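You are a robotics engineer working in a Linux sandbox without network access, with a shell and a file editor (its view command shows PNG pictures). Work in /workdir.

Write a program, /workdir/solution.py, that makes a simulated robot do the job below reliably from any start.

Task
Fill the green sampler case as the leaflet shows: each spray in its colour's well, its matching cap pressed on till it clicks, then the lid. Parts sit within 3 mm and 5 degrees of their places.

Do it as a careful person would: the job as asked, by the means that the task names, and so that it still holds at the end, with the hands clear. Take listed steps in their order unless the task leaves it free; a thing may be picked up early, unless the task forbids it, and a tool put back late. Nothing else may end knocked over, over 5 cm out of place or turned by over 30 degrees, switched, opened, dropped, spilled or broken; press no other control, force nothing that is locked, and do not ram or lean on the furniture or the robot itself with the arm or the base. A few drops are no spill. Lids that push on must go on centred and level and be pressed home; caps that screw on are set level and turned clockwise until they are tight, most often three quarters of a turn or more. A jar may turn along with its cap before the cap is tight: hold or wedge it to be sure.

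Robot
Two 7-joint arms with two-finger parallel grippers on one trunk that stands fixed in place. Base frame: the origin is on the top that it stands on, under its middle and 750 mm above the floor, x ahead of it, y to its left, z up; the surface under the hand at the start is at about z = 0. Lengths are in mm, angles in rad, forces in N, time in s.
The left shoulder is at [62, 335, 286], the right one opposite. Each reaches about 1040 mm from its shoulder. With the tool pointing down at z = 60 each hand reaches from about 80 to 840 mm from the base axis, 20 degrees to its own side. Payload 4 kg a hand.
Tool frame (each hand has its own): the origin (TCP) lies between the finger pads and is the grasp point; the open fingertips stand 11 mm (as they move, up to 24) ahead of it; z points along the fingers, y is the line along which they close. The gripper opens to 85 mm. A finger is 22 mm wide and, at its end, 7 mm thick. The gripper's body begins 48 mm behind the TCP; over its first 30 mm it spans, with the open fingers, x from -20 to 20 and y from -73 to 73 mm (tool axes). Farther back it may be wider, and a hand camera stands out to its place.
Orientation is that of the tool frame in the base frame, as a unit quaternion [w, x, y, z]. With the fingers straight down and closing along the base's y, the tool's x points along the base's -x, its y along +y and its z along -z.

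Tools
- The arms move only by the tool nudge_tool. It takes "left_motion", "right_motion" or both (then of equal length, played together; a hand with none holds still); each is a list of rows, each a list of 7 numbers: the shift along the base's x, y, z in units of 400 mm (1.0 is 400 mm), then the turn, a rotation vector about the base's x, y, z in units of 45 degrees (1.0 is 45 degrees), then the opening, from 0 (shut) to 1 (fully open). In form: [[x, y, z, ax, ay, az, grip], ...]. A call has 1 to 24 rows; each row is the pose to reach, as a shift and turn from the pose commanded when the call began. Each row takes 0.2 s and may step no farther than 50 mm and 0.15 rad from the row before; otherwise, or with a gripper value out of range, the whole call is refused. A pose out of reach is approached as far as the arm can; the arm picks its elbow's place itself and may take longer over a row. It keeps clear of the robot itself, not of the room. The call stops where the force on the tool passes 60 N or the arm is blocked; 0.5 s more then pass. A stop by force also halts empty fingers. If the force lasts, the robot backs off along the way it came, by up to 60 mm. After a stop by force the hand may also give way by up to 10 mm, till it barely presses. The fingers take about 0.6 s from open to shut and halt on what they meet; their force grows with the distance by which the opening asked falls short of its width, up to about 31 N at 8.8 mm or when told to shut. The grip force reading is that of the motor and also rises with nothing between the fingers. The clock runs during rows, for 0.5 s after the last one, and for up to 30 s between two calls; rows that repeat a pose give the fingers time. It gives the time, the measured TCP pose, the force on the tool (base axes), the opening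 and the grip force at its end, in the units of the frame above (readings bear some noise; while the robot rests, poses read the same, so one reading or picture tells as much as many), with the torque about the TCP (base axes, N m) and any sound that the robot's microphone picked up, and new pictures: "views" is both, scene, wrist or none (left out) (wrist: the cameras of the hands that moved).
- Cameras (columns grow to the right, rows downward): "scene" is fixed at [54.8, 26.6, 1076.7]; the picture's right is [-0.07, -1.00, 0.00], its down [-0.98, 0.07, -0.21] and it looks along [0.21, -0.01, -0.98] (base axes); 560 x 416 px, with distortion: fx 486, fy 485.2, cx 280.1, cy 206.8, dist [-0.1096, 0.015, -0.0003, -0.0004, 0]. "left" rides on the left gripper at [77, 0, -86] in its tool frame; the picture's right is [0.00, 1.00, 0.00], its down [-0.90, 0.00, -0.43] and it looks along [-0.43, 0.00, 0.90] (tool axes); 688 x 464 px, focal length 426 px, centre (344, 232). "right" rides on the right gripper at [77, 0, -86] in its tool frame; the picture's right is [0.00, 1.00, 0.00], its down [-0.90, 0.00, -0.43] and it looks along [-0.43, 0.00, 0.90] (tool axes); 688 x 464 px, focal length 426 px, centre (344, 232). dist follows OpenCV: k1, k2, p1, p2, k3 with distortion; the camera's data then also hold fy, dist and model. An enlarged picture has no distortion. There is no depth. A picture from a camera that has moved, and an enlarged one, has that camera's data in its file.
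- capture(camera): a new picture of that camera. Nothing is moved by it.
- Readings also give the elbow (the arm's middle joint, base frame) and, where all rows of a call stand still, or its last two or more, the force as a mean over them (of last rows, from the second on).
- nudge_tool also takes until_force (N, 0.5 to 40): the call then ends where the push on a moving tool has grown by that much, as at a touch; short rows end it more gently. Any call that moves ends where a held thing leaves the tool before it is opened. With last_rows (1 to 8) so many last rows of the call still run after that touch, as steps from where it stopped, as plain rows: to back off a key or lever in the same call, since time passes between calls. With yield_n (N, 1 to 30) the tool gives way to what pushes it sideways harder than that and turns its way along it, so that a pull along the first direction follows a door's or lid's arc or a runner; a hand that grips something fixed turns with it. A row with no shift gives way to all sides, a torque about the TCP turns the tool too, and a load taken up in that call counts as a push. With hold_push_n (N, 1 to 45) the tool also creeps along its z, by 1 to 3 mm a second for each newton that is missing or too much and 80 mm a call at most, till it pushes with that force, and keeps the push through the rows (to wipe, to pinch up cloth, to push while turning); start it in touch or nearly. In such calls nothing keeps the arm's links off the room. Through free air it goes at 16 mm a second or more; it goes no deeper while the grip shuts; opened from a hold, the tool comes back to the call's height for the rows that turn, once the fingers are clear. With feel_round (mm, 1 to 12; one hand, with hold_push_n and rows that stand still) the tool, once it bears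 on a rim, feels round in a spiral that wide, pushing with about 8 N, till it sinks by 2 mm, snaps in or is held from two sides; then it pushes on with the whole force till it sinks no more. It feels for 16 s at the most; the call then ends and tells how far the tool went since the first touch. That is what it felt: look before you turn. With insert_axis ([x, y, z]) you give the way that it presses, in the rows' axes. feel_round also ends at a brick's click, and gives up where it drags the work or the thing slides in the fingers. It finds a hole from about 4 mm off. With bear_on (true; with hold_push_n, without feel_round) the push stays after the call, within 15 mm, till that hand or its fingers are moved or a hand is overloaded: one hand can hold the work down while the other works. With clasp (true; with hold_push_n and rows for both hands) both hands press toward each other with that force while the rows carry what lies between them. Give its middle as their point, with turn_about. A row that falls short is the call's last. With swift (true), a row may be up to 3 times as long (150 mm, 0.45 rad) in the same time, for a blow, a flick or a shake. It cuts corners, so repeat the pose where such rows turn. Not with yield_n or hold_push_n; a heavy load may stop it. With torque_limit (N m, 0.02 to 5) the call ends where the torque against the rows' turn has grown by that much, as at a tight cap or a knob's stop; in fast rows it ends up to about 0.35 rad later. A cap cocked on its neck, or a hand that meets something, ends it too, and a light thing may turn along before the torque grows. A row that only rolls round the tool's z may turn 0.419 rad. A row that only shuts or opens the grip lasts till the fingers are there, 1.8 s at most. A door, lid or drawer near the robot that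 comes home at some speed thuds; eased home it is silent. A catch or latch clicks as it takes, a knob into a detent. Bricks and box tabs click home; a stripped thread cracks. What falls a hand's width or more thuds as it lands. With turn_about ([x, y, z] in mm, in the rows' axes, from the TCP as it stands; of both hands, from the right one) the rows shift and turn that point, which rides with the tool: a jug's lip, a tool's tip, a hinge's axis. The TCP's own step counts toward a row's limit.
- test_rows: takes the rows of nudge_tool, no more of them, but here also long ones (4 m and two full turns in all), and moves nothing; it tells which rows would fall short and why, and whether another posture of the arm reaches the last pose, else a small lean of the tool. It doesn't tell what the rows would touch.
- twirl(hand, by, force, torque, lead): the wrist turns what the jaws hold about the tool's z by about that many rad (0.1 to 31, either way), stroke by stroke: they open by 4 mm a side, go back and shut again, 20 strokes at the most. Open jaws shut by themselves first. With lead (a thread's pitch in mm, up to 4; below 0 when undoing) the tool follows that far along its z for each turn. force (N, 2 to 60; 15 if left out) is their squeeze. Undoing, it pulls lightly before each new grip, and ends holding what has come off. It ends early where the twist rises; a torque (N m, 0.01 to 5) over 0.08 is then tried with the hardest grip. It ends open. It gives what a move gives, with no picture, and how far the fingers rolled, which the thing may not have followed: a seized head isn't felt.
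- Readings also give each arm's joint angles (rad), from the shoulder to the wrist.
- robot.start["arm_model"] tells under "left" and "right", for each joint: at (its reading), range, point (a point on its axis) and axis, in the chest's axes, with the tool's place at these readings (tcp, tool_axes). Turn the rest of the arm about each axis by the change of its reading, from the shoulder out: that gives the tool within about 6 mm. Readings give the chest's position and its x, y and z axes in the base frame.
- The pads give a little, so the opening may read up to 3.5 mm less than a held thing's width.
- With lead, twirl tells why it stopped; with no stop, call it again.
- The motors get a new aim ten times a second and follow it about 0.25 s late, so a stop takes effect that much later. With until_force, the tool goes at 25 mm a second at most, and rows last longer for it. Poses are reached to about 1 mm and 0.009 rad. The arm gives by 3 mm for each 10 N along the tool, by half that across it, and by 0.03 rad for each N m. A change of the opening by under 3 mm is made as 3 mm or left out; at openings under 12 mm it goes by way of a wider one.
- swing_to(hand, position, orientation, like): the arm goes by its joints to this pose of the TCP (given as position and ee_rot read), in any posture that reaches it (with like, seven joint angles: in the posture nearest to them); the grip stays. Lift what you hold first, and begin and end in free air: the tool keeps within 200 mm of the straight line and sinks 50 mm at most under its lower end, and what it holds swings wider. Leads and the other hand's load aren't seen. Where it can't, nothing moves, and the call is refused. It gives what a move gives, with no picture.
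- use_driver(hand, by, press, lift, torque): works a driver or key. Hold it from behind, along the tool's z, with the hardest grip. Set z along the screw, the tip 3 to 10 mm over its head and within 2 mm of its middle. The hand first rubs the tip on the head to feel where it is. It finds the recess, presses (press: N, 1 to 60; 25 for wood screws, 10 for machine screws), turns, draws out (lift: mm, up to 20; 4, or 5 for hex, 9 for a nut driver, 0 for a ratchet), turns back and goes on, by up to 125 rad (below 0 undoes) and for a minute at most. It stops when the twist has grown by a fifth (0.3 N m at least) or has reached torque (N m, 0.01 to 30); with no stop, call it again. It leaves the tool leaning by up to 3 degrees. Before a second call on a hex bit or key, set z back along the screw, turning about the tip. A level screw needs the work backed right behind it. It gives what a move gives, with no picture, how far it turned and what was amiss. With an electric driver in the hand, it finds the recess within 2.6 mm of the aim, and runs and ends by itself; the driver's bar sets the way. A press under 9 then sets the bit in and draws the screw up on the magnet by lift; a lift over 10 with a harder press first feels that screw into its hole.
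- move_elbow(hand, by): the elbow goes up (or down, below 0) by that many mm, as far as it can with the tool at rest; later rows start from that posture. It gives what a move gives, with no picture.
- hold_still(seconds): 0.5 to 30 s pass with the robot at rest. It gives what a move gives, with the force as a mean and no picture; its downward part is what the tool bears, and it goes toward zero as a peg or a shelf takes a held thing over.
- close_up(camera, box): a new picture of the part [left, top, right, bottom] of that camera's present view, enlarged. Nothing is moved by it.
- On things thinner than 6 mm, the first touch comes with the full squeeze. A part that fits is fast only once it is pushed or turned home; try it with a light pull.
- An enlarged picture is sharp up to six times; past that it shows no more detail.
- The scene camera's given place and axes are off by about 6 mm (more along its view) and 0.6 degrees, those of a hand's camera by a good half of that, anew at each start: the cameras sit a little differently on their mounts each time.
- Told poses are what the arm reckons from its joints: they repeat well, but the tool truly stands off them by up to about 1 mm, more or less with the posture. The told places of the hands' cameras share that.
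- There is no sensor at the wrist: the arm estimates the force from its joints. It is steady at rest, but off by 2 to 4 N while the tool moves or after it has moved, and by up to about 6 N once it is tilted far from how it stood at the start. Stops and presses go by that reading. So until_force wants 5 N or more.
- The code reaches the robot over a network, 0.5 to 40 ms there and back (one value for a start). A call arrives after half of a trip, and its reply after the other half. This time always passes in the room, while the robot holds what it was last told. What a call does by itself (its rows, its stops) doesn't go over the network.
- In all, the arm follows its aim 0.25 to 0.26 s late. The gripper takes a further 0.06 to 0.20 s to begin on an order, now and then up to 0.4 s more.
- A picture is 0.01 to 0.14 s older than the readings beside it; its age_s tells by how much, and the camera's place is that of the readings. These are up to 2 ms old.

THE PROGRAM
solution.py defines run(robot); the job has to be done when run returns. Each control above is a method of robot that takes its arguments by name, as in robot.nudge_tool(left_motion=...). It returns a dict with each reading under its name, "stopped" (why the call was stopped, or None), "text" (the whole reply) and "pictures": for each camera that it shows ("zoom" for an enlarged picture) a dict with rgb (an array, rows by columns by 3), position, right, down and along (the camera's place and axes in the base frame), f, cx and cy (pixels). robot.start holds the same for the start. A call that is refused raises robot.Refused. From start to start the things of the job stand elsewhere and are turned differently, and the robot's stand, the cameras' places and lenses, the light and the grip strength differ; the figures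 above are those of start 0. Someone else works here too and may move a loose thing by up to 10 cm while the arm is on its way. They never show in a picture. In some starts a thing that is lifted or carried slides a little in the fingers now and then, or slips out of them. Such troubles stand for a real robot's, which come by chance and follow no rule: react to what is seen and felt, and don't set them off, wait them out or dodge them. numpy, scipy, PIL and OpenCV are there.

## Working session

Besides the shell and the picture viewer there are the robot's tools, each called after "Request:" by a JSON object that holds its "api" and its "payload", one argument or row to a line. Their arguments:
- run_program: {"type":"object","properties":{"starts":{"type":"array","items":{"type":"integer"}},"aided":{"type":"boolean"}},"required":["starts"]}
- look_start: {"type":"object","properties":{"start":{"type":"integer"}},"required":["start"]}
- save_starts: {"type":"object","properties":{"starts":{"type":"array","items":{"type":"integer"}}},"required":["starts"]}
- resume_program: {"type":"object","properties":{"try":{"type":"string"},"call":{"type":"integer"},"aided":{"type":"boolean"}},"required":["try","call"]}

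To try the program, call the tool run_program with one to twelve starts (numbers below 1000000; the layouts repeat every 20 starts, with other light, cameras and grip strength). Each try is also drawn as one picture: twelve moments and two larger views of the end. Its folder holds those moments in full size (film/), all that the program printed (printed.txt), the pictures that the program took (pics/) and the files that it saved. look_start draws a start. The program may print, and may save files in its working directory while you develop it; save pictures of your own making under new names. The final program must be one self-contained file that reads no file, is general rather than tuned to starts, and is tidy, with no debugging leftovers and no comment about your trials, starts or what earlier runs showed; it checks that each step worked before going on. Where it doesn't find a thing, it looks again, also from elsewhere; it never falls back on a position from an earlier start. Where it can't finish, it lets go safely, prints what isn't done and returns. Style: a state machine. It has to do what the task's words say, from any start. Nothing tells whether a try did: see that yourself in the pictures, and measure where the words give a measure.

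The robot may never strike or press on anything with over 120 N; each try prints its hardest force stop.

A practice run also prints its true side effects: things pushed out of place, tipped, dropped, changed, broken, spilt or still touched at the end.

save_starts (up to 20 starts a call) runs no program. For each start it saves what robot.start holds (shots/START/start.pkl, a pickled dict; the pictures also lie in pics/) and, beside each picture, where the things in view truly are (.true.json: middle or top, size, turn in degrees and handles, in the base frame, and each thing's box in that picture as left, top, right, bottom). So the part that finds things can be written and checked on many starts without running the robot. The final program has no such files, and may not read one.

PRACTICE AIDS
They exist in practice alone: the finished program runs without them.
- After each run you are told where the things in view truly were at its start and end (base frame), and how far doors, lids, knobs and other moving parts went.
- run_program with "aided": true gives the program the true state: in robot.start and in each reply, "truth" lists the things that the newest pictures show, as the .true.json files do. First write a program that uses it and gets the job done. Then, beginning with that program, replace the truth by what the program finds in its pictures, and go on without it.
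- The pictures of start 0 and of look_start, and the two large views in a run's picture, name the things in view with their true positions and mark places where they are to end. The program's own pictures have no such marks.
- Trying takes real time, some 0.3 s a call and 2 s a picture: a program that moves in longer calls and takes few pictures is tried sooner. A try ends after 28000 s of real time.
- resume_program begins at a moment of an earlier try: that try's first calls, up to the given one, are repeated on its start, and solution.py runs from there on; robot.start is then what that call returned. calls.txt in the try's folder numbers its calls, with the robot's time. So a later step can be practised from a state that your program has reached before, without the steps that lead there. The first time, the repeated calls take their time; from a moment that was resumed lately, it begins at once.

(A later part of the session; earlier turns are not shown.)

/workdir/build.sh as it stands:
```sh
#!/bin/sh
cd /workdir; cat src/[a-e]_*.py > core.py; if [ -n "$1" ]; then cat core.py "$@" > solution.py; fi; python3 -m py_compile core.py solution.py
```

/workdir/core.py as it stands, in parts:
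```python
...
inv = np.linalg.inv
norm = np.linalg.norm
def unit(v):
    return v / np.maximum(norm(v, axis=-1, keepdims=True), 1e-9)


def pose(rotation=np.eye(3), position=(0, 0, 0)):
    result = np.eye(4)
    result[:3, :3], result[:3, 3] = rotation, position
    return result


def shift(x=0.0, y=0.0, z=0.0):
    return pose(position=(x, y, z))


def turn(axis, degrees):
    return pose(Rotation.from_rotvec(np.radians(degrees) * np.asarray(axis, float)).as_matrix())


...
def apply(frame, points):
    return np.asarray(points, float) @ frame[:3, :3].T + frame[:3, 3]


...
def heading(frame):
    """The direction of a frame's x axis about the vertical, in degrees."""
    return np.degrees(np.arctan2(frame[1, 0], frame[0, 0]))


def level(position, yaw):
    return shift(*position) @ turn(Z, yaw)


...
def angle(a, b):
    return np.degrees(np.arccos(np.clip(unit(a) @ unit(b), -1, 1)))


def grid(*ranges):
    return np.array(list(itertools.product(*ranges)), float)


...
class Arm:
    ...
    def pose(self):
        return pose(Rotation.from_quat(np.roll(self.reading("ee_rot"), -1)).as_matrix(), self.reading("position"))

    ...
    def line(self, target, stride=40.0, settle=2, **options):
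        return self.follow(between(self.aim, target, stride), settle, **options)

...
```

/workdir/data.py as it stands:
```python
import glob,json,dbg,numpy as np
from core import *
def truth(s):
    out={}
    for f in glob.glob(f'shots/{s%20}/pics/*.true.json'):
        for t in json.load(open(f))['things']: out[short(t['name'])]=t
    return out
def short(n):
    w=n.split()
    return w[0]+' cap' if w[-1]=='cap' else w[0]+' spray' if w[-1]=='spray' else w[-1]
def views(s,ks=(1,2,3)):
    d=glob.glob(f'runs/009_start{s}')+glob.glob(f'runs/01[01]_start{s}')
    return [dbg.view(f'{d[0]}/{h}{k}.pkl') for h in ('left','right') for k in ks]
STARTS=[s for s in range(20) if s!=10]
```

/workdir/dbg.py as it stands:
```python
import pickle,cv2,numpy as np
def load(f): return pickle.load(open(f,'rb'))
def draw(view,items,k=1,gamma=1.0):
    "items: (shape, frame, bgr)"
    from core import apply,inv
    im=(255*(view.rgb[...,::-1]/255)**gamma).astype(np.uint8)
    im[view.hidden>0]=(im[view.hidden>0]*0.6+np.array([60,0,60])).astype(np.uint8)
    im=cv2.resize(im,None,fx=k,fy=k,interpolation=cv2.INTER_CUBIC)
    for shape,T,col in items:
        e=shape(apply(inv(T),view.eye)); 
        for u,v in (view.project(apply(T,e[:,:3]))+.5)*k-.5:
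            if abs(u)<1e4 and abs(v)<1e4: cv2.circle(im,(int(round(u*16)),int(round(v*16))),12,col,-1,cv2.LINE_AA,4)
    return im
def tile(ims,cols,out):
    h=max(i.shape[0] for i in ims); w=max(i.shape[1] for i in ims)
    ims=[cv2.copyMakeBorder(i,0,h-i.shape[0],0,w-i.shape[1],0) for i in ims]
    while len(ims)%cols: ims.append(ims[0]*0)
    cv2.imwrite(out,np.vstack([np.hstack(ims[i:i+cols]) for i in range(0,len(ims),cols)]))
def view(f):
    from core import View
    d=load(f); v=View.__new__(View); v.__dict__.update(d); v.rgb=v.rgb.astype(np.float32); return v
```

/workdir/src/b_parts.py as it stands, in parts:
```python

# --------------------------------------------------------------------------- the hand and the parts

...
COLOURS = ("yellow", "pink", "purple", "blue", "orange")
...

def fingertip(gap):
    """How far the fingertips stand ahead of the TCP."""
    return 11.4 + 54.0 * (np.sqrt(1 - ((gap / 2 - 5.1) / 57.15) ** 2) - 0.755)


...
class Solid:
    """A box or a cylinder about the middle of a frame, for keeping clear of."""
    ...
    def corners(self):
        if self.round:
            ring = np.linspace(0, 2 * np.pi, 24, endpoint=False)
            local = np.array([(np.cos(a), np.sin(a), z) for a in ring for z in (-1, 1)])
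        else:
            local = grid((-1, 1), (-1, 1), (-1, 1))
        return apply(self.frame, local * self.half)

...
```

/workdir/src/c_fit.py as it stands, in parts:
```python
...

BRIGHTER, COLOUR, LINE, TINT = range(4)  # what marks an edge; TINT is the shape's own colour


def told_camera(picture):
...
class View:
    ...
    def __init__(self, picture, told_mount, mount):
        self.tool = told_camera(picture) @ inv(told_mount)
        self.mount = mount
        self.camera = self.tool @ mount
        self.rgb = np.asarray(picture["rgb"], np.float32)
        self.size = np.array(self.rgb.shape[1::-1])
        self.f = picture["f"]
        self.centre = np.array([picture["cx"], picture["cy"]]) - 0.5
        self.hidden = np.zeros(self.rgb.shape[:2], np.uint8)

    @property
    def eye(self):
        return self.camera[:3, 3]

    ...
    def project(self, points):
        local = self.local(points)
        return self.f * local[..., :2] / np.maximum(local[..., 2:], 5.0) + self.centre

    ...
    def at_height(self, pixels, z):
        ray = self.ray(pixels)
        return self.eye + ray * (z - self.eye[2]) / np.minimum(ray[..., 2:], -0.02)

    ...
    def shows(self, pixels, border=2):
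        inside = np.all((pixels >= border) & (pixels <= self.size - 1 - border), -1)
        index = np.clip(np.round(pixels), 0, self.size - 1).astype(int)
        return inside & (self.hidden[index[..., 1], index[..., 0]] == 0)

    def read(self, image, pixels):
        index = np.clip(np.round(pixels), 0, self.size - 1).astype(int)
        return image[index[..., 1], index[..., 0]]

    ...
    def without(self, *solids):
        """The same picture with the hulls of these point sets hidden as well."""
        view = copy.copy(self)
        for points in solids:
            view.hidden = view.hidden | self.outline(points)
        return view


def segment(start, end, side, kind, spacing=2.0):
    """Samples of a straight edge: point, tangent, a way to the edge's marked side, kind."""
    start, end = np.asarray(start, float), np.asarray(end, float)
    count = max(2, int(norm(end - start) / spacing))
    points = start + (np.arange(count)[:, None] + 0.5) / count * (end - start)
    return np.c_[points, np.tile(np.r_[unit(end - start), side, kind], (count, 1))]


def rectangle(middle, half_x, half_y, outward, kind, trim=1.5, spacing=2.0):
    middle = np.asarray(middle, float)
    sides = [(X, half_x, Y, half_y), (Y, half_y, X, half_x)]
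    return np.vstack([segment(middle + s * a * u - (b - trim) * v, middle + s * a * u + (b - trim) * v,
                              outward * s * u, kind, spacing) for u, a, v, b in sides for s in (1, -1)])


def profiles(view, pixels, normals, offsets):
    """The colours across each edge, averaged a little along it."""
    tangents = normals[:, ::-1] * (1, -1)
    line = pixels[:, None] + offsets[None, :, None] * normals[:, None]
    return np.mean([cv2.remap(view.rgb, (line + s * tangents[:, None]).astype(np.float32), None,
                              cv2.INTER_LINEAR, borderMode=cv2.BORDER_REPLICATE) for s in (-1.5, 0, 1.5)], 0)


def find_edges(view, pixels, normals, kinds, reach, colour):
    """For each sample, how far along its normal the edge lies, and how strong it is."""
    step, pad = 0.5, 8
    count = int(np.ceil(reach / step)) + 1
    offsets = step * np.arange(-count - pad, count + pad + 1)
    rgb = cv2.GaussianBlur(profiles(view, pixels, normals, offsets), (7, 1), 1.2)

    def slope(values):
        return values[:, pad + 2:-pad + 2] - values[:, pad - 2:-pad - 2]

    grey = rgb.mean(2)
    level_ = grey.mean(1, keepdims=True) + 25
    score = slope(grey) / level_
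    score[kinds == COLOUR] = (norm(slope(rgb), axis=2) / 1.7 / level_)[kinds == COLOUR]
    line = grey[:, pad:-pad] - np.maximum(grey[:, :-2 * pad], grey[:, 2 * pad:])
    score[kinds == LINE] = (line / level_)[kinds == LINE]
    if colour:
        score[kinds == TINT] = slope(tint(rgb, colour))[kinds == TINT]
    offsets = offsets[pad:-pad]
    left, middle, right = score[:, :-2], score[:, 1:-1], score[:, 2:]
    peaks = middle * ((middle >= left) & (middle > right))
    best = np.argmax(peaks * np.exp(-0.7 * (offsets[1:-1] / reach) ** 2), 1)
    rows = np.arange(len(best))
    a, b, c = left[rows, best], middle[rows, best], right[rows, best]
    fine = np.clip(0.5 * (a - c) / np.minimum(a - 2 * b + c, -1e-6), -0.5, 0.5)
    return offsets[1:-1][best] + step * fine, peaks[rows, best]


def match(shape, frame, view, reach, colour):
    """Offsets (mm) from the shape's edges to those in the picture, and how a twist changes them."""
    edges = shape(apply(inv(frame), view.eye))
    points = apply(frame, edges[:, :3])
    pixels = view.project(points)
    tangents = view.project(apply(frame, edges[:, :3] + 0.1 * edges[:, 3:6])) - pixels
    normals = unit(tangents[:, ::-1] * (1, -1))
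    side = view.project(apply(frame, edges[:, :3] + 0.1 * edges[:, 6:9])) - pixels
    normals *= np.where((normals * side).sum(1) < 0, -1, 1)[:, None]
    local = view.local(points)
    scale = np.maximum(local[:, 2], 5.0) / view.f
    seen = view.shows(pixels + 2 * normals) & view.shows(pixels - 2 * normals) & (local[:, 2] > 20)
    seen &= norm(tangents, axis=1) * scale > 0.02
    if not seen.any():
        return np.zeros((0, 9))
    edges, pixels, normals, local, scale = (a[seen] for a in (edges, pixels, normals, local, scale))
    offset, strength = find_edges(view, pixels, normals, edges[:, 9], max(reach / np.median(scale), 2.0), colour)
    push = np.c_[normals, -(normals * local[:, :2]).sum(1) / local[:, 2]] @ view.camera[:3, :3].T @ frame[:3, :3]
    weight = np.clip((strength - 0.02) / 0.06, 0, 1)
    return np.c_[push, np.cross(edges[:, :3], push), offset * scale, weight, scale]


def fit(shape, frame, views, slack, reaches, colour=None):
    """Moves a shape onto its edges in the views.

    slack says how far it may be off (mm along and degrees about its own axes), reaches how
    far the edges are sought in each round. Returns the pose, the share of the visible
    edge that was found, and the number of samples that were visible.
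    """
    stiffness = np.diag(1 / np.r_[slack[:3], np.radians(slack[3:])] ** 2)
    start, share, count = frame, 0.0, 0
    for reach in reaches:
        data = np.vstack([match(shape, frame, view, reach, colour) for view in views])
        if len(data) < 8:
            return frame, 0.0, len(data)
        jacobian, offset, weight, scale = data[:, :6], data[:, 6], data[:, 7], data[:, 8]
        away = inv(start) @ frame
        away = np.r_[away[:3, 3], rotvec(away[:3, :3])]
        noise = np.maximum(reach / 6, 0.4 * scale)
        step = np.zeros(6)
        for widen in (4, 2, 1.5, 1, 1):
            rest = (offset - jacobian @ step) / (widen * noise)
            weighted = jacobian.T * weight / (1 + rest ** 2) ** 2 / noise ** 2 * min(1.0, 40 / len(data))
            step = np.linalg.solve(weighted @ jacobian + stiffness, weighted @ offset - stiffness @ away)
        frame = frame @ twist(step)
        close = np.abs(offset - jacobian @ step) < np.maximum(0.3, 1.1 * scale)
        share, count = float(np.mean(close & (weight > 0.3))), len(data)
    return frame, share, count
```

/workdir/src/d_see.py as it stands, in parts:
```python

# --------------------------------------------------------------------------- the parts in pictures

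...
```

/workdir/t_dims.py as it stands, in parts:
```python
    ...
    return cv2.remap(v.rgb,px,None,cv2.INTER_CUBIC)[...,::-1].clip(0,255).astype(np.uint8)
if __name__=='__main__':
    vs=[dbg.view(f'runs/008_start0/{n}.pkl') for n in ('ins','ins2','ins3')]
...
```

View /workdir/my/m.png

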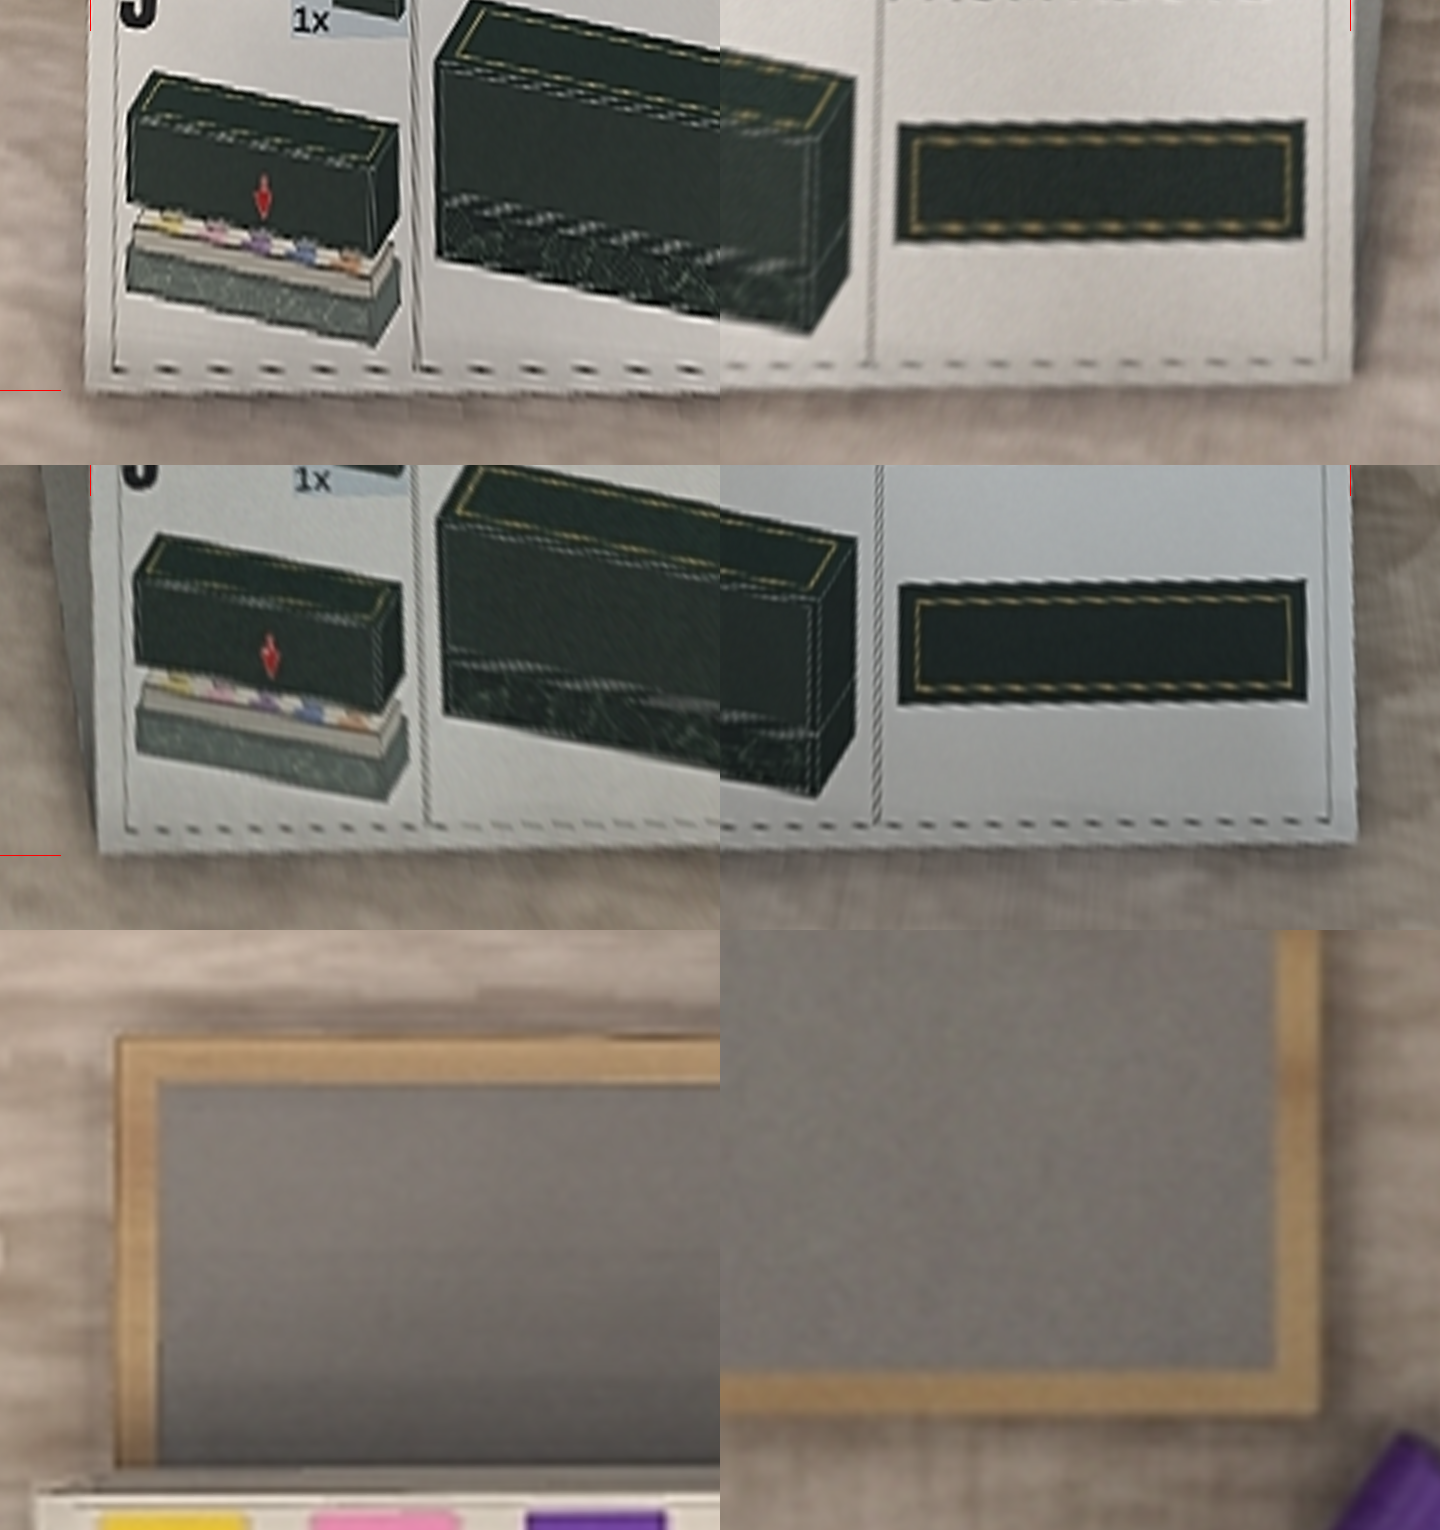

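```bash
cd /workdir && python3 - <<'E'
s=open('src/c_fit.py').read()
s=s.replace('''BRIGHTER, COLOUR, LINE, TINT = range(4)  # what marks an edge; TINT is the shape's own colour

''','''# What marks an edge or a probe: one of the five colours (0 to 4), or one of these.
GREEN, GOLD, WOOD, LIGHT, ANY = range(5, 10)
HUES = ((54, 12, 0.5), (340, 22, 0.24), (272, 24, 0.28), (224, 18, 0.38), (18, 11, 0.55))  # middle, reach, saturation


def ramp(value, low, high):
    return np.clip((value - low) / (high - low), 0, 1)


def tints(rgb):
    """For each pixel, how much it has of each mark from the first colour to LIGHT."""
    hue, saturation, value = np.moveaxis(cv2.cvtColor(np.float32(rgb / 255), cv2.COLOR_RGB2HSV), -1, 0)

    def within(middle, reach, least):
        off = np.abs((hue - middle + 180) % 360 - 180)
        return ramp(off, reach + 2, reach - 2) * ramp(saturation, least - 0.07, least + 0.07) * ramp(value, 0.04, 0.1)

    red, green, blue = np.moveaxis(rgb, -1, 0)
    greenness = (green - np.maximum(red, 0.9 * blue)) / (green + red + 20)
    return np.stack([within(*colour) for colour in HUES] + [
        ramp(greenness + 0.12 * ramp(value, 0.42, 0.0), 0.02, 0.06) * ramp(value, 0.6, 0.45), within(37, 8, 0.55),
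        ramp((red - blue) / (red + 20), 0.1, 0.45), value], -1)

''')
s=s.replace('''        self.hidden = np.zeros(self.rgb.shape[:2], np.uint8)

''','''        self.hidden = np.zeros(self.rgb.shape[:2], np.uint8)
        self.tints = tints(cv2.GaussianBlur(self.rgb, (0, 0), 0.8))

''',1)
i=s.index('def find_edges'); j=s.index('    offsets = offsets[pad:-pad]')
s=s[:i]+'''def find_edges(view, pixels, normals, marks, reach):
    """For each sample, how far along its normal the edge lies, and how strong it is."""
    step, pad = 0.5, 6
    count = int(np.ceil(reach / step)) + 1
    offsets = step * np.arange(-count - pad, count + pad + 1)
    rgb = cv2.GaussianBlur(profiles(view, pixels, normals, offsets), (7, 1), 1.2)

    def rise(values, over):
        return values[:, pad + over:len(offsets) - pad + over] - values[:, pad - over:-pad - over]

    grey = rgb.mean(2)
    tinted = np.take_along_axis(tints(rgb), np.minimum(marks, LIGHT)[:, None, None], 2)[..., 0]
    score = norm(rise(rgb, 2), axis=2) / 1.7
    score = np.where(marks[:, None] < LIGHT, score * ramp(rise(tinted, pad), 0.1, 0.5), score)
    score = np.where(marks[:, None] == LIGHT, rise(grey, 2), score) / (grey.mean(1, keepdims=True) + 25)
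'''+s[j:]
s=s.replace('def match(shape, frame, view, reach, colour)','def match(shape, frame, view, reach)').replace("edges[:, 9], max(reach / np.median(scale), 2.0), colour)","edges[:, 9].astype(int), max(reach / np.median(scale), 2.0))")
s=s.replace('reaches, colour=None)','reaches)').replace('match(shape, frame, view, reach, colour) for','match(shape, frame, view, reach) for')
s=s.replace("side, kind, spacing","side, mark, spacing").replace("side, kind]","side, mark]").replace("outward, kind,","outward, mark,").replace("u, kind, spacing","u, mark, spacing").replace("marked side, kind.","marked side, mark.")
s+='''

def probe(probes, frames, views):
    """For each frame, how well probes (point, normal, mark, weight) agree with the views.

    It is the share of the positive probes that show their mark, less that of the negative ones.
    """
    marks, weights = probes[:, 6].astype(int), probes[:, 7]
    turned = frames[:, :3, :3].transpose(0, 2, 1)
    points, normals = probes[:, :3] @ turned + frames[:, None, :3, 3], probes[:, 3:6] @ turned
    found, seen = np.zeros((2,) + points.shape[:2])
    for view in views:
        pixels = view.project(points)
        shown = view.shows(pixels) & ((normals * unit(view.eye - points)).sum(-1) >= 0.2 * norm(probes[:, 3:6], axis=1))
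        index = np.clip(np.round(pixels), 0, view.size - 1).astype(int)
        found += shown * view.tints[index[..., 1], index[..., 0], marks]
        seen += shown
    plus, minus = np.maximum(weights, 0), np.maximum(-weights, 0)
    doubt = 0.1 * plus.sum()
    return found @ plus / (seen @ plus + doubt) - (found @ minus + doubt / 2) / (seen @ minus + doubt)


def peaks(frames, scores, apart, count):
    """The best frames that lie apart from each other."""
    chosen = []
    while len(chosen) < count and len(scores) and scores.max() > 0:
        best = frames[np.argmax(scores)]
        chosen.append(best)
        scores = np.where(norm(frames[:, :3, 3] - best[:3, 3], axis=1) < apart, 0, scores)
    return chosen


def arranged(places, attitudes):
    """All frames with one of the places and one of the attitudes."""
    frames = np.tile(np.array(attitudes), (len(places), 1, 1, 1))
    frames[..., :3, 3] += np.reshape(places, (-1, 1, 3))
    return frames.reshape(-1, 4, 4)
'''
open('src/c_fit.py','w').write(s)
s=open('src/d_see.py').read().replace('BRIGHTER','LIGHT').replace('COLOUR','ANY'); open('src/d_see.py','w').write(s)
s=open('dbg.py').read().replace("v.rgb=v.rgb.astype(np.float32); return v","v.rgb=v.rgb.astype(np.float32); v.tints=tints(cv2.GaussianBlur(v.rgb,(0,0),0.8)); return v").replace("from core import View","from core import View,tints"); open('dbg.py','w').write(s)
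E
./build.sh; cat > t_tint.py <<'E'
from data import *
import cv2
ims=[]
pal=np.array([(0,230,255),(180,130,255),(200,40,130),(255,80,0),(0,110,255),(0,160,0),(120,160,160)],float)
for s,k in ((8,3),(8,1),(5,1),(15,4),(12,3),(17,1),(3,4),(7,0),(19,3)):
    v=views(s)[k]; im=np.clip(v.tints[...,:7]@pal,0,255); im[v.hidden>0]=60
    ims.append(cv2.resize(im.astype(np.uint8),None,fx=.75,fy=.75,interpolation=cv2.INTER_AREA))
dbg.tile(ims,3,'my/m.png')
E
python3 t_tint.py
```

```text
(no output)
```

View /workdir/my/m.png

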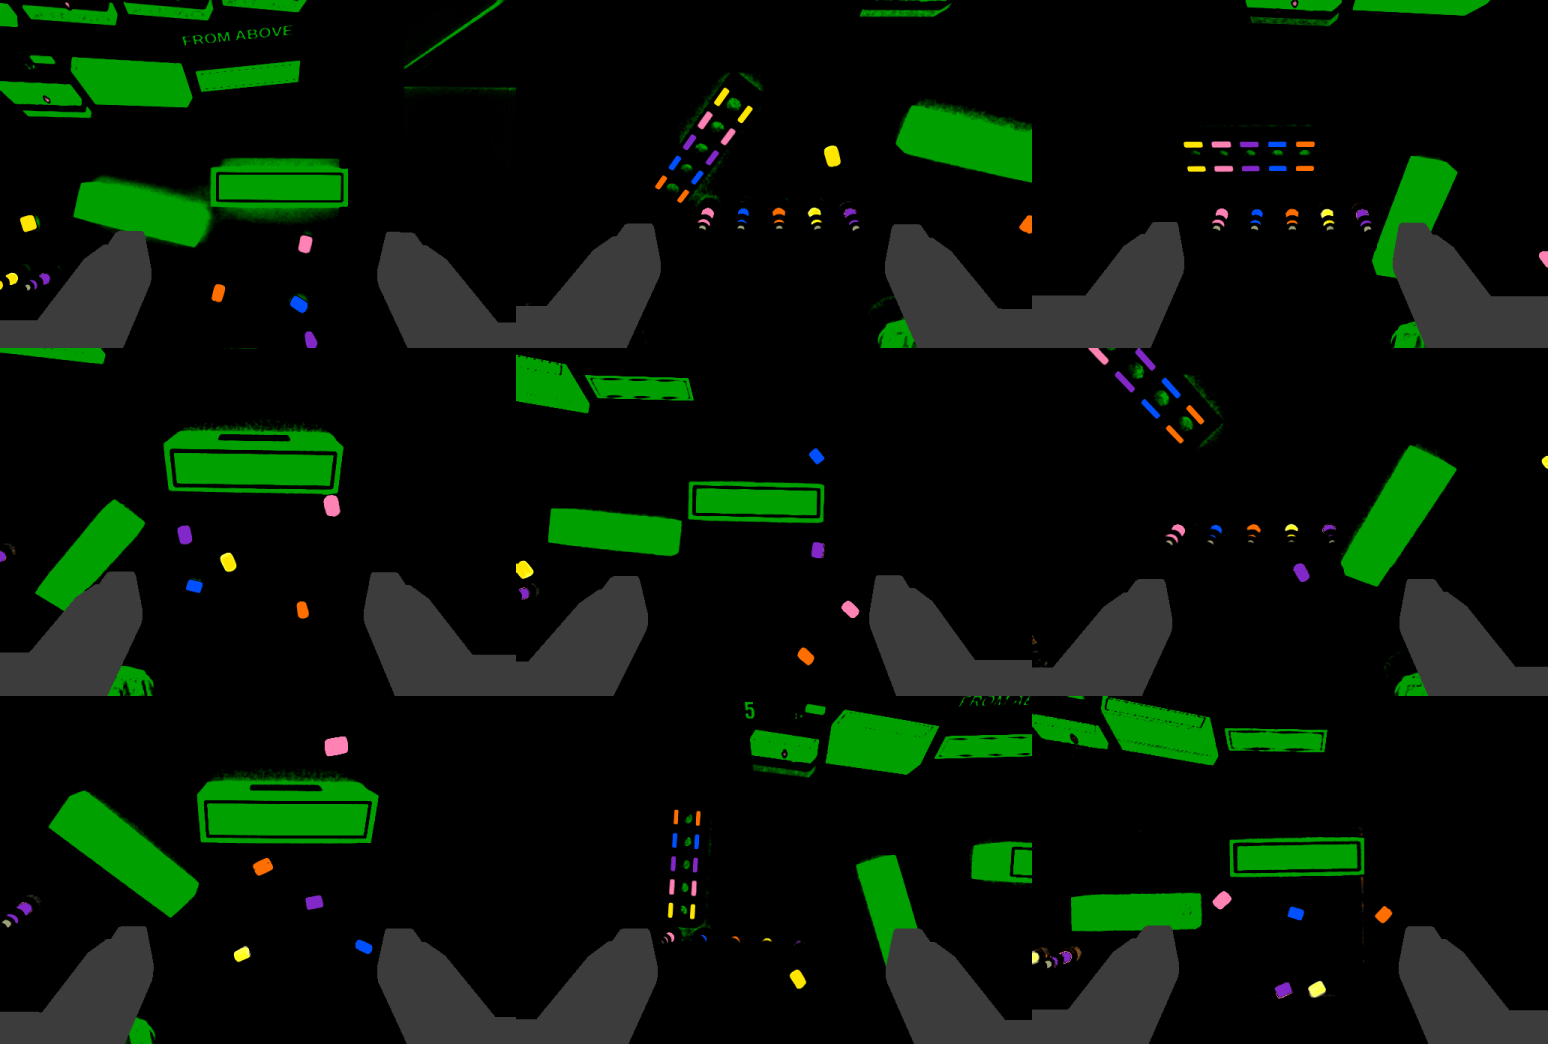

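```bash
cd /workdir && python3 - <<'E'
s=open('src/c_fit.py').read()
s=s.replace("greenness + 0.12 * ramp(value, 0.42, 0.0), 0.02, 0.06)","greenness + 0.08 * ramp(value, 0.3, 0.0), 0.01, 0.05)")
open('src/c_fit.py','w').write(s)
s=open('src/b_parts.py').read()
i=s.index('BOARD = '); j=s.index('\n\ndef fingertip')
s=s[:i]+s[j:]
s=s.replace("the hand and the parts","the hand and solids")
open('src/b_parts.py','w').write(s)
s=open('src/d_see.py').read()
s=s.replace("the parts in pictures","the cameras on their fingers")
open('src/d_see.py','w').write(s)
E
cat > src/d_things.py <<'E'


# --------------------------------------------------------------------------- the things of the job


def probes_at(points, mark, weight, normals=(0, 0, 0)):
    points = np.reshape(points, (-1, 3))
    return np.c_[points, np.broadcast_to(normals, points.shape), np.tile((mark, weight), (len(points), 1))]


def circle(count):
    turns = np.arange(count) * 2 * np.pi / count
    return np.c_[np.cos(turns), np.sin(turns), np.zeros(count)]


def box_outline(size, eye):
    """The edges of a box that stand against the background."""
    half, edges = size / 2, []
    for i, j, k in ((0, 1, 2), (1, 2, 0), (2, 0, 1)):
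        for a, b in grid((-1, 1), (-1, 1)):
            if (a * eye[j] > half[j]) != (b * eye[k] > half[k]):
                middle, run = half * (a * np.eye(3)[j] + b * np.eye(3)[k]), (half[i] - 1.5) * np.eye(3)[i]
                edges.append(segment(middle - run, middle + run, -unit(middle), ANY, 3.0))
    return np.vstack(edges)


def flanks(radius, low, high, eye, mark):
    """The two lines along which a cylinder about z stands against the background."""
    bearing, spread = np.arctan2(eye[1], eye[0]), np.arccos(min(1.0, radius / max(norm(eye[:2]), 1e-6)))
    outs = [np.array([np.cos(a), np.sin(a), 0]) for a in (bearing - spread, bearing + spread)]
    edges = np.vstack([segment(radius * out + low * Z, radius * out + high * Z, -out, mark, 0.8) for out in outs])
    return edges if spread > 0.9 else edges[:0]


def arc(radius, z, eye, side, mark, *faces):
    """The part of a circle about z where each face (radial, axial, least cosine) turns to the eye."""
    outs = circle(int(7 * radius))
    points = radius * outs + z * Z
    sight, keep = unit(eye - points), np.ones(len(outs), bool)
    for radial, axial, least in faces:
        keep &= (unit(radial * outs + axial * Z) * sight).sum(1) > least
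    return np.c_[points, np.cross(Z, outs), side[0] * outs + side[1] * Z, np.full(len(outs), mark)][keep]


def rim(radius, z, eye, mark, face, other):
    """The part of the corner between two faces of a round thing that stands against the background."""
    side = -unit(np.add(face, other))
    return np.vstack([arc(radius, z, eye, side, mark, (*a, 0.0), (-b[0], -b[1], 0.0))
                      for a, b in ((face, other), (other, face))])


class Thing:
    """Something on the table: its looks, its bulk and where it was last seen.

    The frame is at its middle. Coarse probes find it; its edges then give the exact pose.
    """

    name, size, round = "", np.zeros(3), False
    mark, step, yaws = GREEN, 8.0, range(0, 180, 9)
    slack, reaches, enough = (6, 6, 3, 1, 1, 4), (8, 5, 3, 2, 1), 0.55

    def __init__(self):
        self.frame = None

    @property
    def place(self):
        return self.frame[:3, 3]

    def solid(self, frame=None):
        return Solid(self.frame if frame is None else frame, self.size, self.round)

    def solids(self):
        return [self.solid()]

    def spots(self, views, z):
        """The places at a height that show this thing's mark in some view."""
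        found = [view.at_height(np.argwhere((view.tints[..., self.mark] > 0.5) & (view.hidden == 0))[::2, ::-1], z)
                 for view in views]
        cells = np.unique(np.round(np.vstack(found)[:, :2] / self.step), axis=0) * self.step
        cells = cells[np.all((cells > (30, -430)) & (cells < (730, 620)), 1)]
        return np.c_[cells, np.zeros(len(cells))]

    def resting(self, views, board, attitudes, height):
        """Frames in these attitudes, that high over the board or the table, where the views suggest."""
        places = []
        for floor in (0, Board.TOP):
            spots = self.spots(views, floor + height)
            places.append(spots[board.floor(spots, (-3, 3)[floor > 0]) == floor] + (floor + height) * Z)
        return arranged(np.vstack(places), attitudes)

    def guesses(self, views, board):
        return self.resting(views, board, [turn(Z, yaw) for yaw in self.yaws], self.size[2] / 2)

    def refine(self, frame, views):
        return fit(self.edges, frame, views, self.slack, self.reaches)

    def find(self, views, board, count=2):
        """The pose that fits the views best and the share of its edges that they show; or None, 0."""
        frames = self.guesses(views, board)
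        scores = np.concatenate([[]] + [probe(self.probes, frames[i:i + 2000], views) for i in range(0, len(frames), 2000)])
        nudges = grid(*[np.linspace(-self.step, self.step, 5)] * 2, (0,))
        best = None, 0.0
        for guess in peaks(frames, scores, self.size.min(), count):
            near = arranged(nudges + guess[:3, 3], [turn(Z, a * self.yaws.step) @ pose(guess[:3, :3])
                                                    for a in np.linspace(-0.6, 0.6, 5)])
            frame, share, seen = self.refine(near[np.argmax(probe(self.probes, near, views))], views)
            if share > max(best[1], self.enough) and seen >= 25:
                best = frame, share
        return best


class Board(Thing):
    """The grey board with its wooden rim; x runs from its left end to its right."""

    TOP = 9.0
    name, size, yaws = "board", np.array([680.0, 265.0, TOP]), range(-102, -77, 2)
    slack, enough = (6, 6, 0.3, 0.05, 0.05, 1), 0.4
    probes = np.vstack([probes_at(rectangle(4.5 * Z, 336.5 - inset, 129 - inset, 1, ANY, 12, 40)[:, :3], WOOD, weight)
                        for inset, weight in ((0, 1), (10, -0.5))])

    def guesses(self, views, board):
        return arranged(grid(np.arange(220, 400, 6), np.arange(-70, 140, 7), (4.5,)), [turn(Z, a) for a in self.yaws])

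    def find(self, views, board=None, count=2):
        return super().find([view for view in views if view.eye[2] > 400], board, count)

    def edges(self, _eye):
        return rectangle(4.5 * Z, 333, 125.5, 1, WOOD, spacing=6)

    def floor(self, points, margin=0.0):
        """The height of what lies under these points."""
        local = np.abs(apply(inv(self.frame), points)[..., :2])
        return self.TOP * np.all(local <= self.size[:2] / 2 + margin, -1)


class Leaflet(Thing):
    """The sheet that leans back on its stand; the frame is at the middle of its foot, x to the back."""

    SHEET = turn(Y, 27)
    name, size, yaws, step = "leaflet", np.array([12.0, 420.0, 297.0]), range(-12, 13, 3), 10.0
    slack, enough = (8, 8, 0.3, 0.1, 0.5, 2), 0.4
    probes = np.vstack([probes_at(apply(SHEET, grid((0,), ys, zs)), GREEN, weight) for ys, zs, weight in (
        ((-185, -130, -70), (58, 80), 1), ((-35, 20, 85), (55, 90), 1), ((120, 185), (65, 78), 1),
        ((-185, -130, -70), (38, 101), -1), ((-205, -53, 101, 206), (60, 80), -1), ((-150, -50, 50, 150), (8, -12), -1))])

    def guesses(self, views, board):
        return arranged(grid(np.arange(400, 600, 6), np.arange(-180, 200, 8), (0,)), [turn(Z, a) for a in self.yaws])

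    def find(self, views, board=None, count=2):
        return super().find([view for view in views if view.eye[2] > 400], board, count)

    def edges(self, _eye):
        up = self.SHEET[:3, 2]
        return np.vstack([segment(-208 * Y, 208 * Y, up, LIGHT, 6)] + [
            segment(210 * s * Y, 210 * s * Y + 200 * up, -s * Y, ANY, 6) for s in (1, -1)])

    def solid(self, frame=None):
        return Solid(self.frame @ self.SHEET @ shift(4, 0, 148.5), self.size + (0, 8, 4))

    def solids(self):
        return [self.solid()] + [Solid(self.frame @ shift(x, 0, z / 2), (2 * (195 - x), 428, z))
                                 for x, z in ((115, 75), (135, 150), (160, 240))]


class Case(Thing):
    name, size = "case", np.array([178.0, 50.0, 32.0])
    probes = np.vstack([probes_at(grid((-82, -40, 0, 40, 82), (-18, 18), (-14, 16)), GREEN, 1),
                        probes_at(grid((-80, -30, 30, 80), (-33, 33), (-16, 16)), GREEN, -1),
                        probes_at(grid((-97, 97), (-15, 15), (-16, 16)), GREEN, -1)])

    def edges(self, eye):
        return box_outline(self.size, eye)

    def rim_edges(self, _eye):
        return np.vstack([rectangle(16 * Z, 89 - wall, 25 - wall, 1, ANY) for wall in (0, 3)])


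class Lid(Thing):
    name, size = "lid", np.array([178.0, 50.0, 70.0])
    slack = (6, 6, 4, 4, 4, 4)
    probes = np.vstack([probes_at(grid((-70, -35, 0, 35, 70), (-9, 9), (35,)), GREEN, 1),
                        probes_at(grid((-82, -50, 50, 82), (-18, 18), (-33,)), GREEN, 1),
                        probes_at(grid((-80, -30, 30, 80), (-33, 33), (-35, 35)), GREEN, -1),
                        probes_at(grid((-97, 97), (-15, 15), (-35, 35)), GREEN, -1)])

    def top_edges(self, _eye):
        """Both sides of the gold line."""
        return np.vstack([rectangle(35 * Z, 81.35 + 0.7 * s, 18 + 0.7 * s, -s, LIGHT, 2.5) for s in (1, -1)])

    def edges(self, eye):
        return np.vstack([box_outline(self.size, eye), self.top_edges(eye)])


class Insert(Thing):
    """The foam block; x runs from the yellow well to the orange one."""

    PITCH, WELL_FLOOR = 32.0, -3.0
    name, size, mark, step, yaws = "insert", np.array([171.0, 43.0, 46.0]), 2, 4.0, range(0, 360, 6)
    slack, reaches = (4, 4, 5, 5, 5, 3), (5, 4, 3, 2, 1, 1)
    probes = np.vstack([probes_at(grid((32 * (i - 2) - 6, 32 * (i - 2) + 6), (-15, 15), (23,)), i, 1) for i in range(5)])

    def guesses(self, views, board):
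        spots = self.spots(views, 54) + 31 * Z
        return arranged(spots, [turn(Z, yaw) @ shift(y=15) for yaw in self.yaws])

    def edges(self, _eye):
        return np.vstack([rectangle((self.PITCH * (i - 2), y, 23), 11.03, 3.72, -1, i, 1.2, 1.5)
                          for i in range(5) for y in (15.13, -15.13)])

    def seat(self, mark):
        """The pose of a spray in its well."""
        return self.frame @ shift(self.PITCH * (mark - 2), 0, self.WELL_FLOOR + 35)


class Spray(Thing):
    """z runs from its foot to its head."""

    BANDS = ((-20.0, -3.4), (8.0, 15.0))
    size, round, step, yaws = np.array([16.0, 16.0, 70.0]), True, 3.0, range(0, 360, 10)
    slack, reaches, enough = (3, 3, 1, 1, 1, 1), (3, 2, 1, 0.6), 0.45

    def __init__(self, mark):
        super().__init__()
        self.mark, self.name = mark, f"{COLOURS[mark]} spray"
        outs = circle(10)
        self.probes = np.vstack(
            [probes_at(8 * outs + z * Z, mark, weight, outs) for z, weight in ((-15, 1), (-8, 1), (11.5, 1), (2.3, -1))]
            + [probes_at(5.8 * outs + 22 * Z, GOLD, 0.5, outs), probes_at(35 * Z, mark, -4),
               probes_at(12 * outs - 8 * Z, mark, -0.3)])

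    def guesses(self, views, board):
        standing = arranged(self.spots(views, Board.TOP + 25) + (Board.TOP + 35) * Z, [np.eye(4)])
        lying = self.resting(views, board, [turn(Z, yaw) @ turn(Y, 90) @ shift(z=12) for yaw in self.yaws], 8)
        return np.vstack([standing, lying])

    def edges(self, eye):
        side = (1, 0, 0.25)
        edges = [flanks(5.85, 18, 25.5, eye, GOLD), flanks(5, 27, 33.5, eye, ANY), rim(5, 34.2, eye, ANY, (1, 0), (1, 1)),
                 rim(4.2, 35, eye, ANY, (1, 1), (0, 1)), arc(5.85, 17, eye, (0, 1), GOLD, side)]
        for low, high in self.BANDS:
            edges += [flanks(8, low + 0.5, high - 0.5, eye, self.mark), arc(8, low, eye, (0, 1), self.mark, side),
                      arc(8, high, eye, (0, -1), self.mark, side)]
        return np.vstack(edges)

    def crown(self):
        """The pose of its cap when that is on."""
        return self.frame @ shift(z=28)


class Cap(Thing):
    """z runs from its open end to its closed one."""

    size, round, step, yaws = np.array([17.0, 17.0, 22.0]), True, 2.5, range(0, 180, 15)
    slack, reaches = (3, 3, 3, 8, 8, 8), (3, 2, 1, 0.6)

    def __init__(self, mark):
        super().__init__()
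        self.mark, self.name = mark, f"{COLOURS[mark]} cap"
        outs = circle(6)
        self.probes = np.vstack([probes_at(r * outs + z * s * Z, mark, weight) for s in (1, -1)
                                 for r, z, weight in ((6.5, 9, 1), (11.5, 7, -1), (5, 14, -1))])

    def guesses(self, views, board):
        lying = self.resting(views, board, [turn(Z, yaw) @ turn(Y, 90) for yaw in self.yaws], 8.5)
        return np.vstack([lying, self.resting(views, board, [np.eye(4)], 11)])

    def edges(self, eye):
        return np.vstack([flanks(8.5, -10.5, 9.5, eye, self.mark), rim(8.5, -11, eye, self.mark, (0, -1), (1, 0)),
                          rim(8.5, 10, eye, self.mark, (1, 0), (1, 1)), rim(7.5, 11, eye, self.mark, (1, 1), (0, 1))])

    def bore_edges(self, eye):
        return arc(6.15, -11, eye, (1, 0), ANY, (0, -1, 0.1))
E
./build.sh; cat > t_find.py <<'E'
from data import *
import sys,time
np.set_printoptions(precision=1,suppress=True,linewidth=170)
def detect(vs):
    out={}; tm={}
    def go(th,views,b):
        t0=time.time(); th.frame,sh=th.find(views,b); out[th.name]=(th,sh); tm[th.name]=time.time()-t0; return th
    B=go(Board(),vs,None); L=go(Leaflet(),vs,None)
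    hide=lambda vs,th:[v.without(th.solid().corners()) for v in vs] if th.frame is not None else vs
    vs=hide(vs,L)
    for th in [Lid(),Case(),Insert()]: vs=hide(vs,go(th,vs,B))
    for i in range(5): go(Spray(i),vs,B)
    for i in range(5): go(Cap(i),hide(vs,out[COLOURS[i]+' spray'][0]),B)
    return out,tm
if __name__=='__main__':
  for s in [int(a) for a in sys.argv[1:]] or STARTS:
    vs=views(s,(1,2,3)); t=truth(s); out,tm=detect(vs); line=f'{s} {sum(tm.values()):.0f}s'
    for k,(th,sh) in out.items():
        if th.frame is None: line+=f' | {k} MISSING'; continue
        if k not in t: continue
        c=np.array(t[k]['centre'],float); p=th.place
        if k=='leaflet': p=apply(th.frame,(96,0,133))
        if k=='board': p=p+6.5*Z
        e=norm(p-c); dy=0
        if not th.round: dy=(heading(th.frame)-t[k]['yaw']-90*(k=='leaflet')+90)%180-90
        elif 'cap' in k: dy=abs(90-angle(th.frame[:3,2],Z))-abs(90-t[k]['tilt'])
        if e>2.2 or abs(dy)>(5 if th.round else 1) or sh<.7: line+=f' | {k} {p-c} {dy:.1f} sh{sh:.2f}'
    print(line,flush=True)
  print({k:round(v,1) for k,v in tm.items()})
E
python3 t_find.py 0 1 5 8
```

```text
Traceback (most recent call last):
  File "/workdir/t_find.py", line 1, in <module>
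    from data import *
  File "/workdir/data.py", line 2, in <module>
    from core import *
  File "/workdir/core.py", line 574, in <module>
    class Leaflet(Thing):
  File "/workdir/core.py", line 580, in Leaflet
    probes = np.vstack([probes_at(apply(SHEET, grid((0,), ys, zs)), GREEN, weight) for ys, zs, weight in (
                                        ^^^^^
NameError: name 'SHEET' is not defined
```

```bash
cd /workdir && python3 - <<'E'
s=open('src/d_things.py').read()
s=s.replace("probes_at(apply(SHEET, grid((0,), ys, zs)), GREEN, weight) for ys, zs, weight in (\n","probes_at(apply(turn(Y, 27), grid((0,), ys, zs)), GREEN, weight) for ys, zs, weight in (\n")
open('src/d_things.py','w').write(s)
E
./build.sh; python3 t_find.py 0 1 5 8
```

```text
0 7s | board [ 1.8 -0.1 -0.1] 0.3 sh0.65 | leaflet [2.5 1.6 0. ] 0.1 sh0.95 | yellow spray [ 0.1  0.3 -0.8] 0.0 sh0.59 | pink spray MISSING | purple spray [ 0.4  0.4 -0.6] 0.0 sh0.57 | blue spray MISSING | orange spray [-0.   0.6 -0.3] 0.0 sh0.52
1 7s | board [ 0.3  2.1 -0. ] 0.1 sh0.52 | leaflet [ 2.3  0.1 -0.1] -0.3 sh0.90 | insert [ 1.2 -0.2 -1.9] -0.1 sh0.99 | yellow spray [ 1.2  0.4 -0.5] 0.0 sh0.57 | pink spray [ 0.8  0.  -0.1] 0.0 sh0.54 | purple spray [0.8 0.8 0.2] 0.0 sh0.51 | blue spray [ 0.5  0.4 -0.3] 0.0 sh0.50 | orange spray [ 1.7  0.4 -0.2] 0.0 sh0.60 | blue cap [-0.7  0.1 -2.4] 1.6 sh1.00
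5 7s | board [-0.8  0.7  0.1] 0.1 sh0.60 | lid [ 0.1 -0.6 -2.2] -0.2 sh0.91 | case [ 0.1 -0.4 -1.4] -0.6 sh0.70 | yellow spray MISSING | pink spray [-1.4  1.4  0.3] 0.0 sh0.49 | purple spray [ 0.7 -0.4 -0.3] 0.0 sh0.45 | blue spray MISSING | orange spray MISSING | pink cap [-2.  -0.1 -4.5] 1.1 sh0.67 | blue cap [ 0.5 -0.4 -2.4] 1.1 sh0.86
8 7s | board [-0.1  0.2 -0. ] 0.2 sh0.59 | case [ 2.  -1.6 -1.4] 0.9 sh0.67 | insert [-0.   0.2 -2.5] 0.3 sh0.99 | yellow spray [ 0.  -0.8 -1.1] 0.0 sh0.57 | pink spray [ 0.5 -0.4 -1. ] 0.0 sh0.55 | purple spray [ 0.1 -1.1 -1.1] 0.0 sh0.62 | blue spray MISSING | orange spray MISSING | pink cap [-0.4 -1.5 -1.6] 4.0 sh0.90 | purple cap [ 1.3 -1.4  0.3] -11.1 sh0.82
{'board': 0.4, 'leaflet': 0.3, 'lid': 1.0, 'case': 0.6, 'insert': 0.4, 'yellow spray': 0.6, 'pink spray': 0.7, 'purple spray': 0.8, 'blue spray': 0.6, 'orange spray': 0.7, 'yellow cap': 0.2, 'pink cap': 0.2, 'purple cap': 0.2, 'blue cap': 0.3, 'orange cap': 0.3}
```

```bash
cd /workdir && cat > t_ov.py <<'E'
from data import *
s=5; vs=views(s); t=truth(s); ims=[]
for v in vs[:3]:
    items=[]
    for i,c in enumerate(COLOURS):
        sp=Spray(i); F=shift(*t[c+' spray']['centre']); G,sh,n=sp.refine(F,vs); items.append((sp.edges,G,(0,255,0)))
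        if v is vs[0]: print(c,sh,n,(G-F)[:3,3].round(1),probe(sp.probes,G[None],vs), sp.find(vs,type('B',(Board,),{'__init__':lambda s:setattr(s,'frame',level(t['board']['centre'],-90))})()))
    im=dbg.draw(v,items,5); p=(v.project(t['orange spray']['centre'])*5).astype(int)
    im=cv2.copyMakeBorder(im,800,800,800,800,0); ims.append(im[p[1]+800-200:p[1]+800+200,p[0]+800-700:p[0]+800+700])
dbg.tile(ims,1,'my/m.png')
B=Board(); F,sh=B.find(vs)
for v in vs:
    d=match(B.edges,F,v,2); print(len(d),np.median(d[:,6]).round(2),np.percentile(np.abs(d[:,6]),[50,80]).round(2),np.mean(d[:,7]>.3).round(2))
E
python3 t_ov.py | cut -c1-110 | grep -v '^   '
```

```text
yellow 0.3573923166472643 859 [-0.5  0.1 -0.1] [0.49701581] (None, 0.0)
pink 0.4883720930232558 731 [-1.3  1.4  0.3] [0.53281208] (array([[ 9.94514957e-01, -1.04529722e-01,  3.679452
purple 0.44716157205240176 1145 [ 0.7 -0.5 -0.3] [0.48586119] (None, 0.0)
blue 0.3649932157394844 737 [-2.   1.2 -0. ] [0.43162511] (None, 0.0)
orange 0.3989290495314592 747 [-2.2  0.8 -0.1] [0.43445747] (None, 0.0)
179 -0.76 [0.78 1.87] 0.89
182 -1.45 [1.89 1.99] 0.6
234 -2.16 [2.33 2.63] 0.38
179 -0.07 [0.24 2.16] 0.94
184 -0.36 [0.73 2.25] 0.84
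234 -1.97 [1.97 2.9 ] 0.66
```

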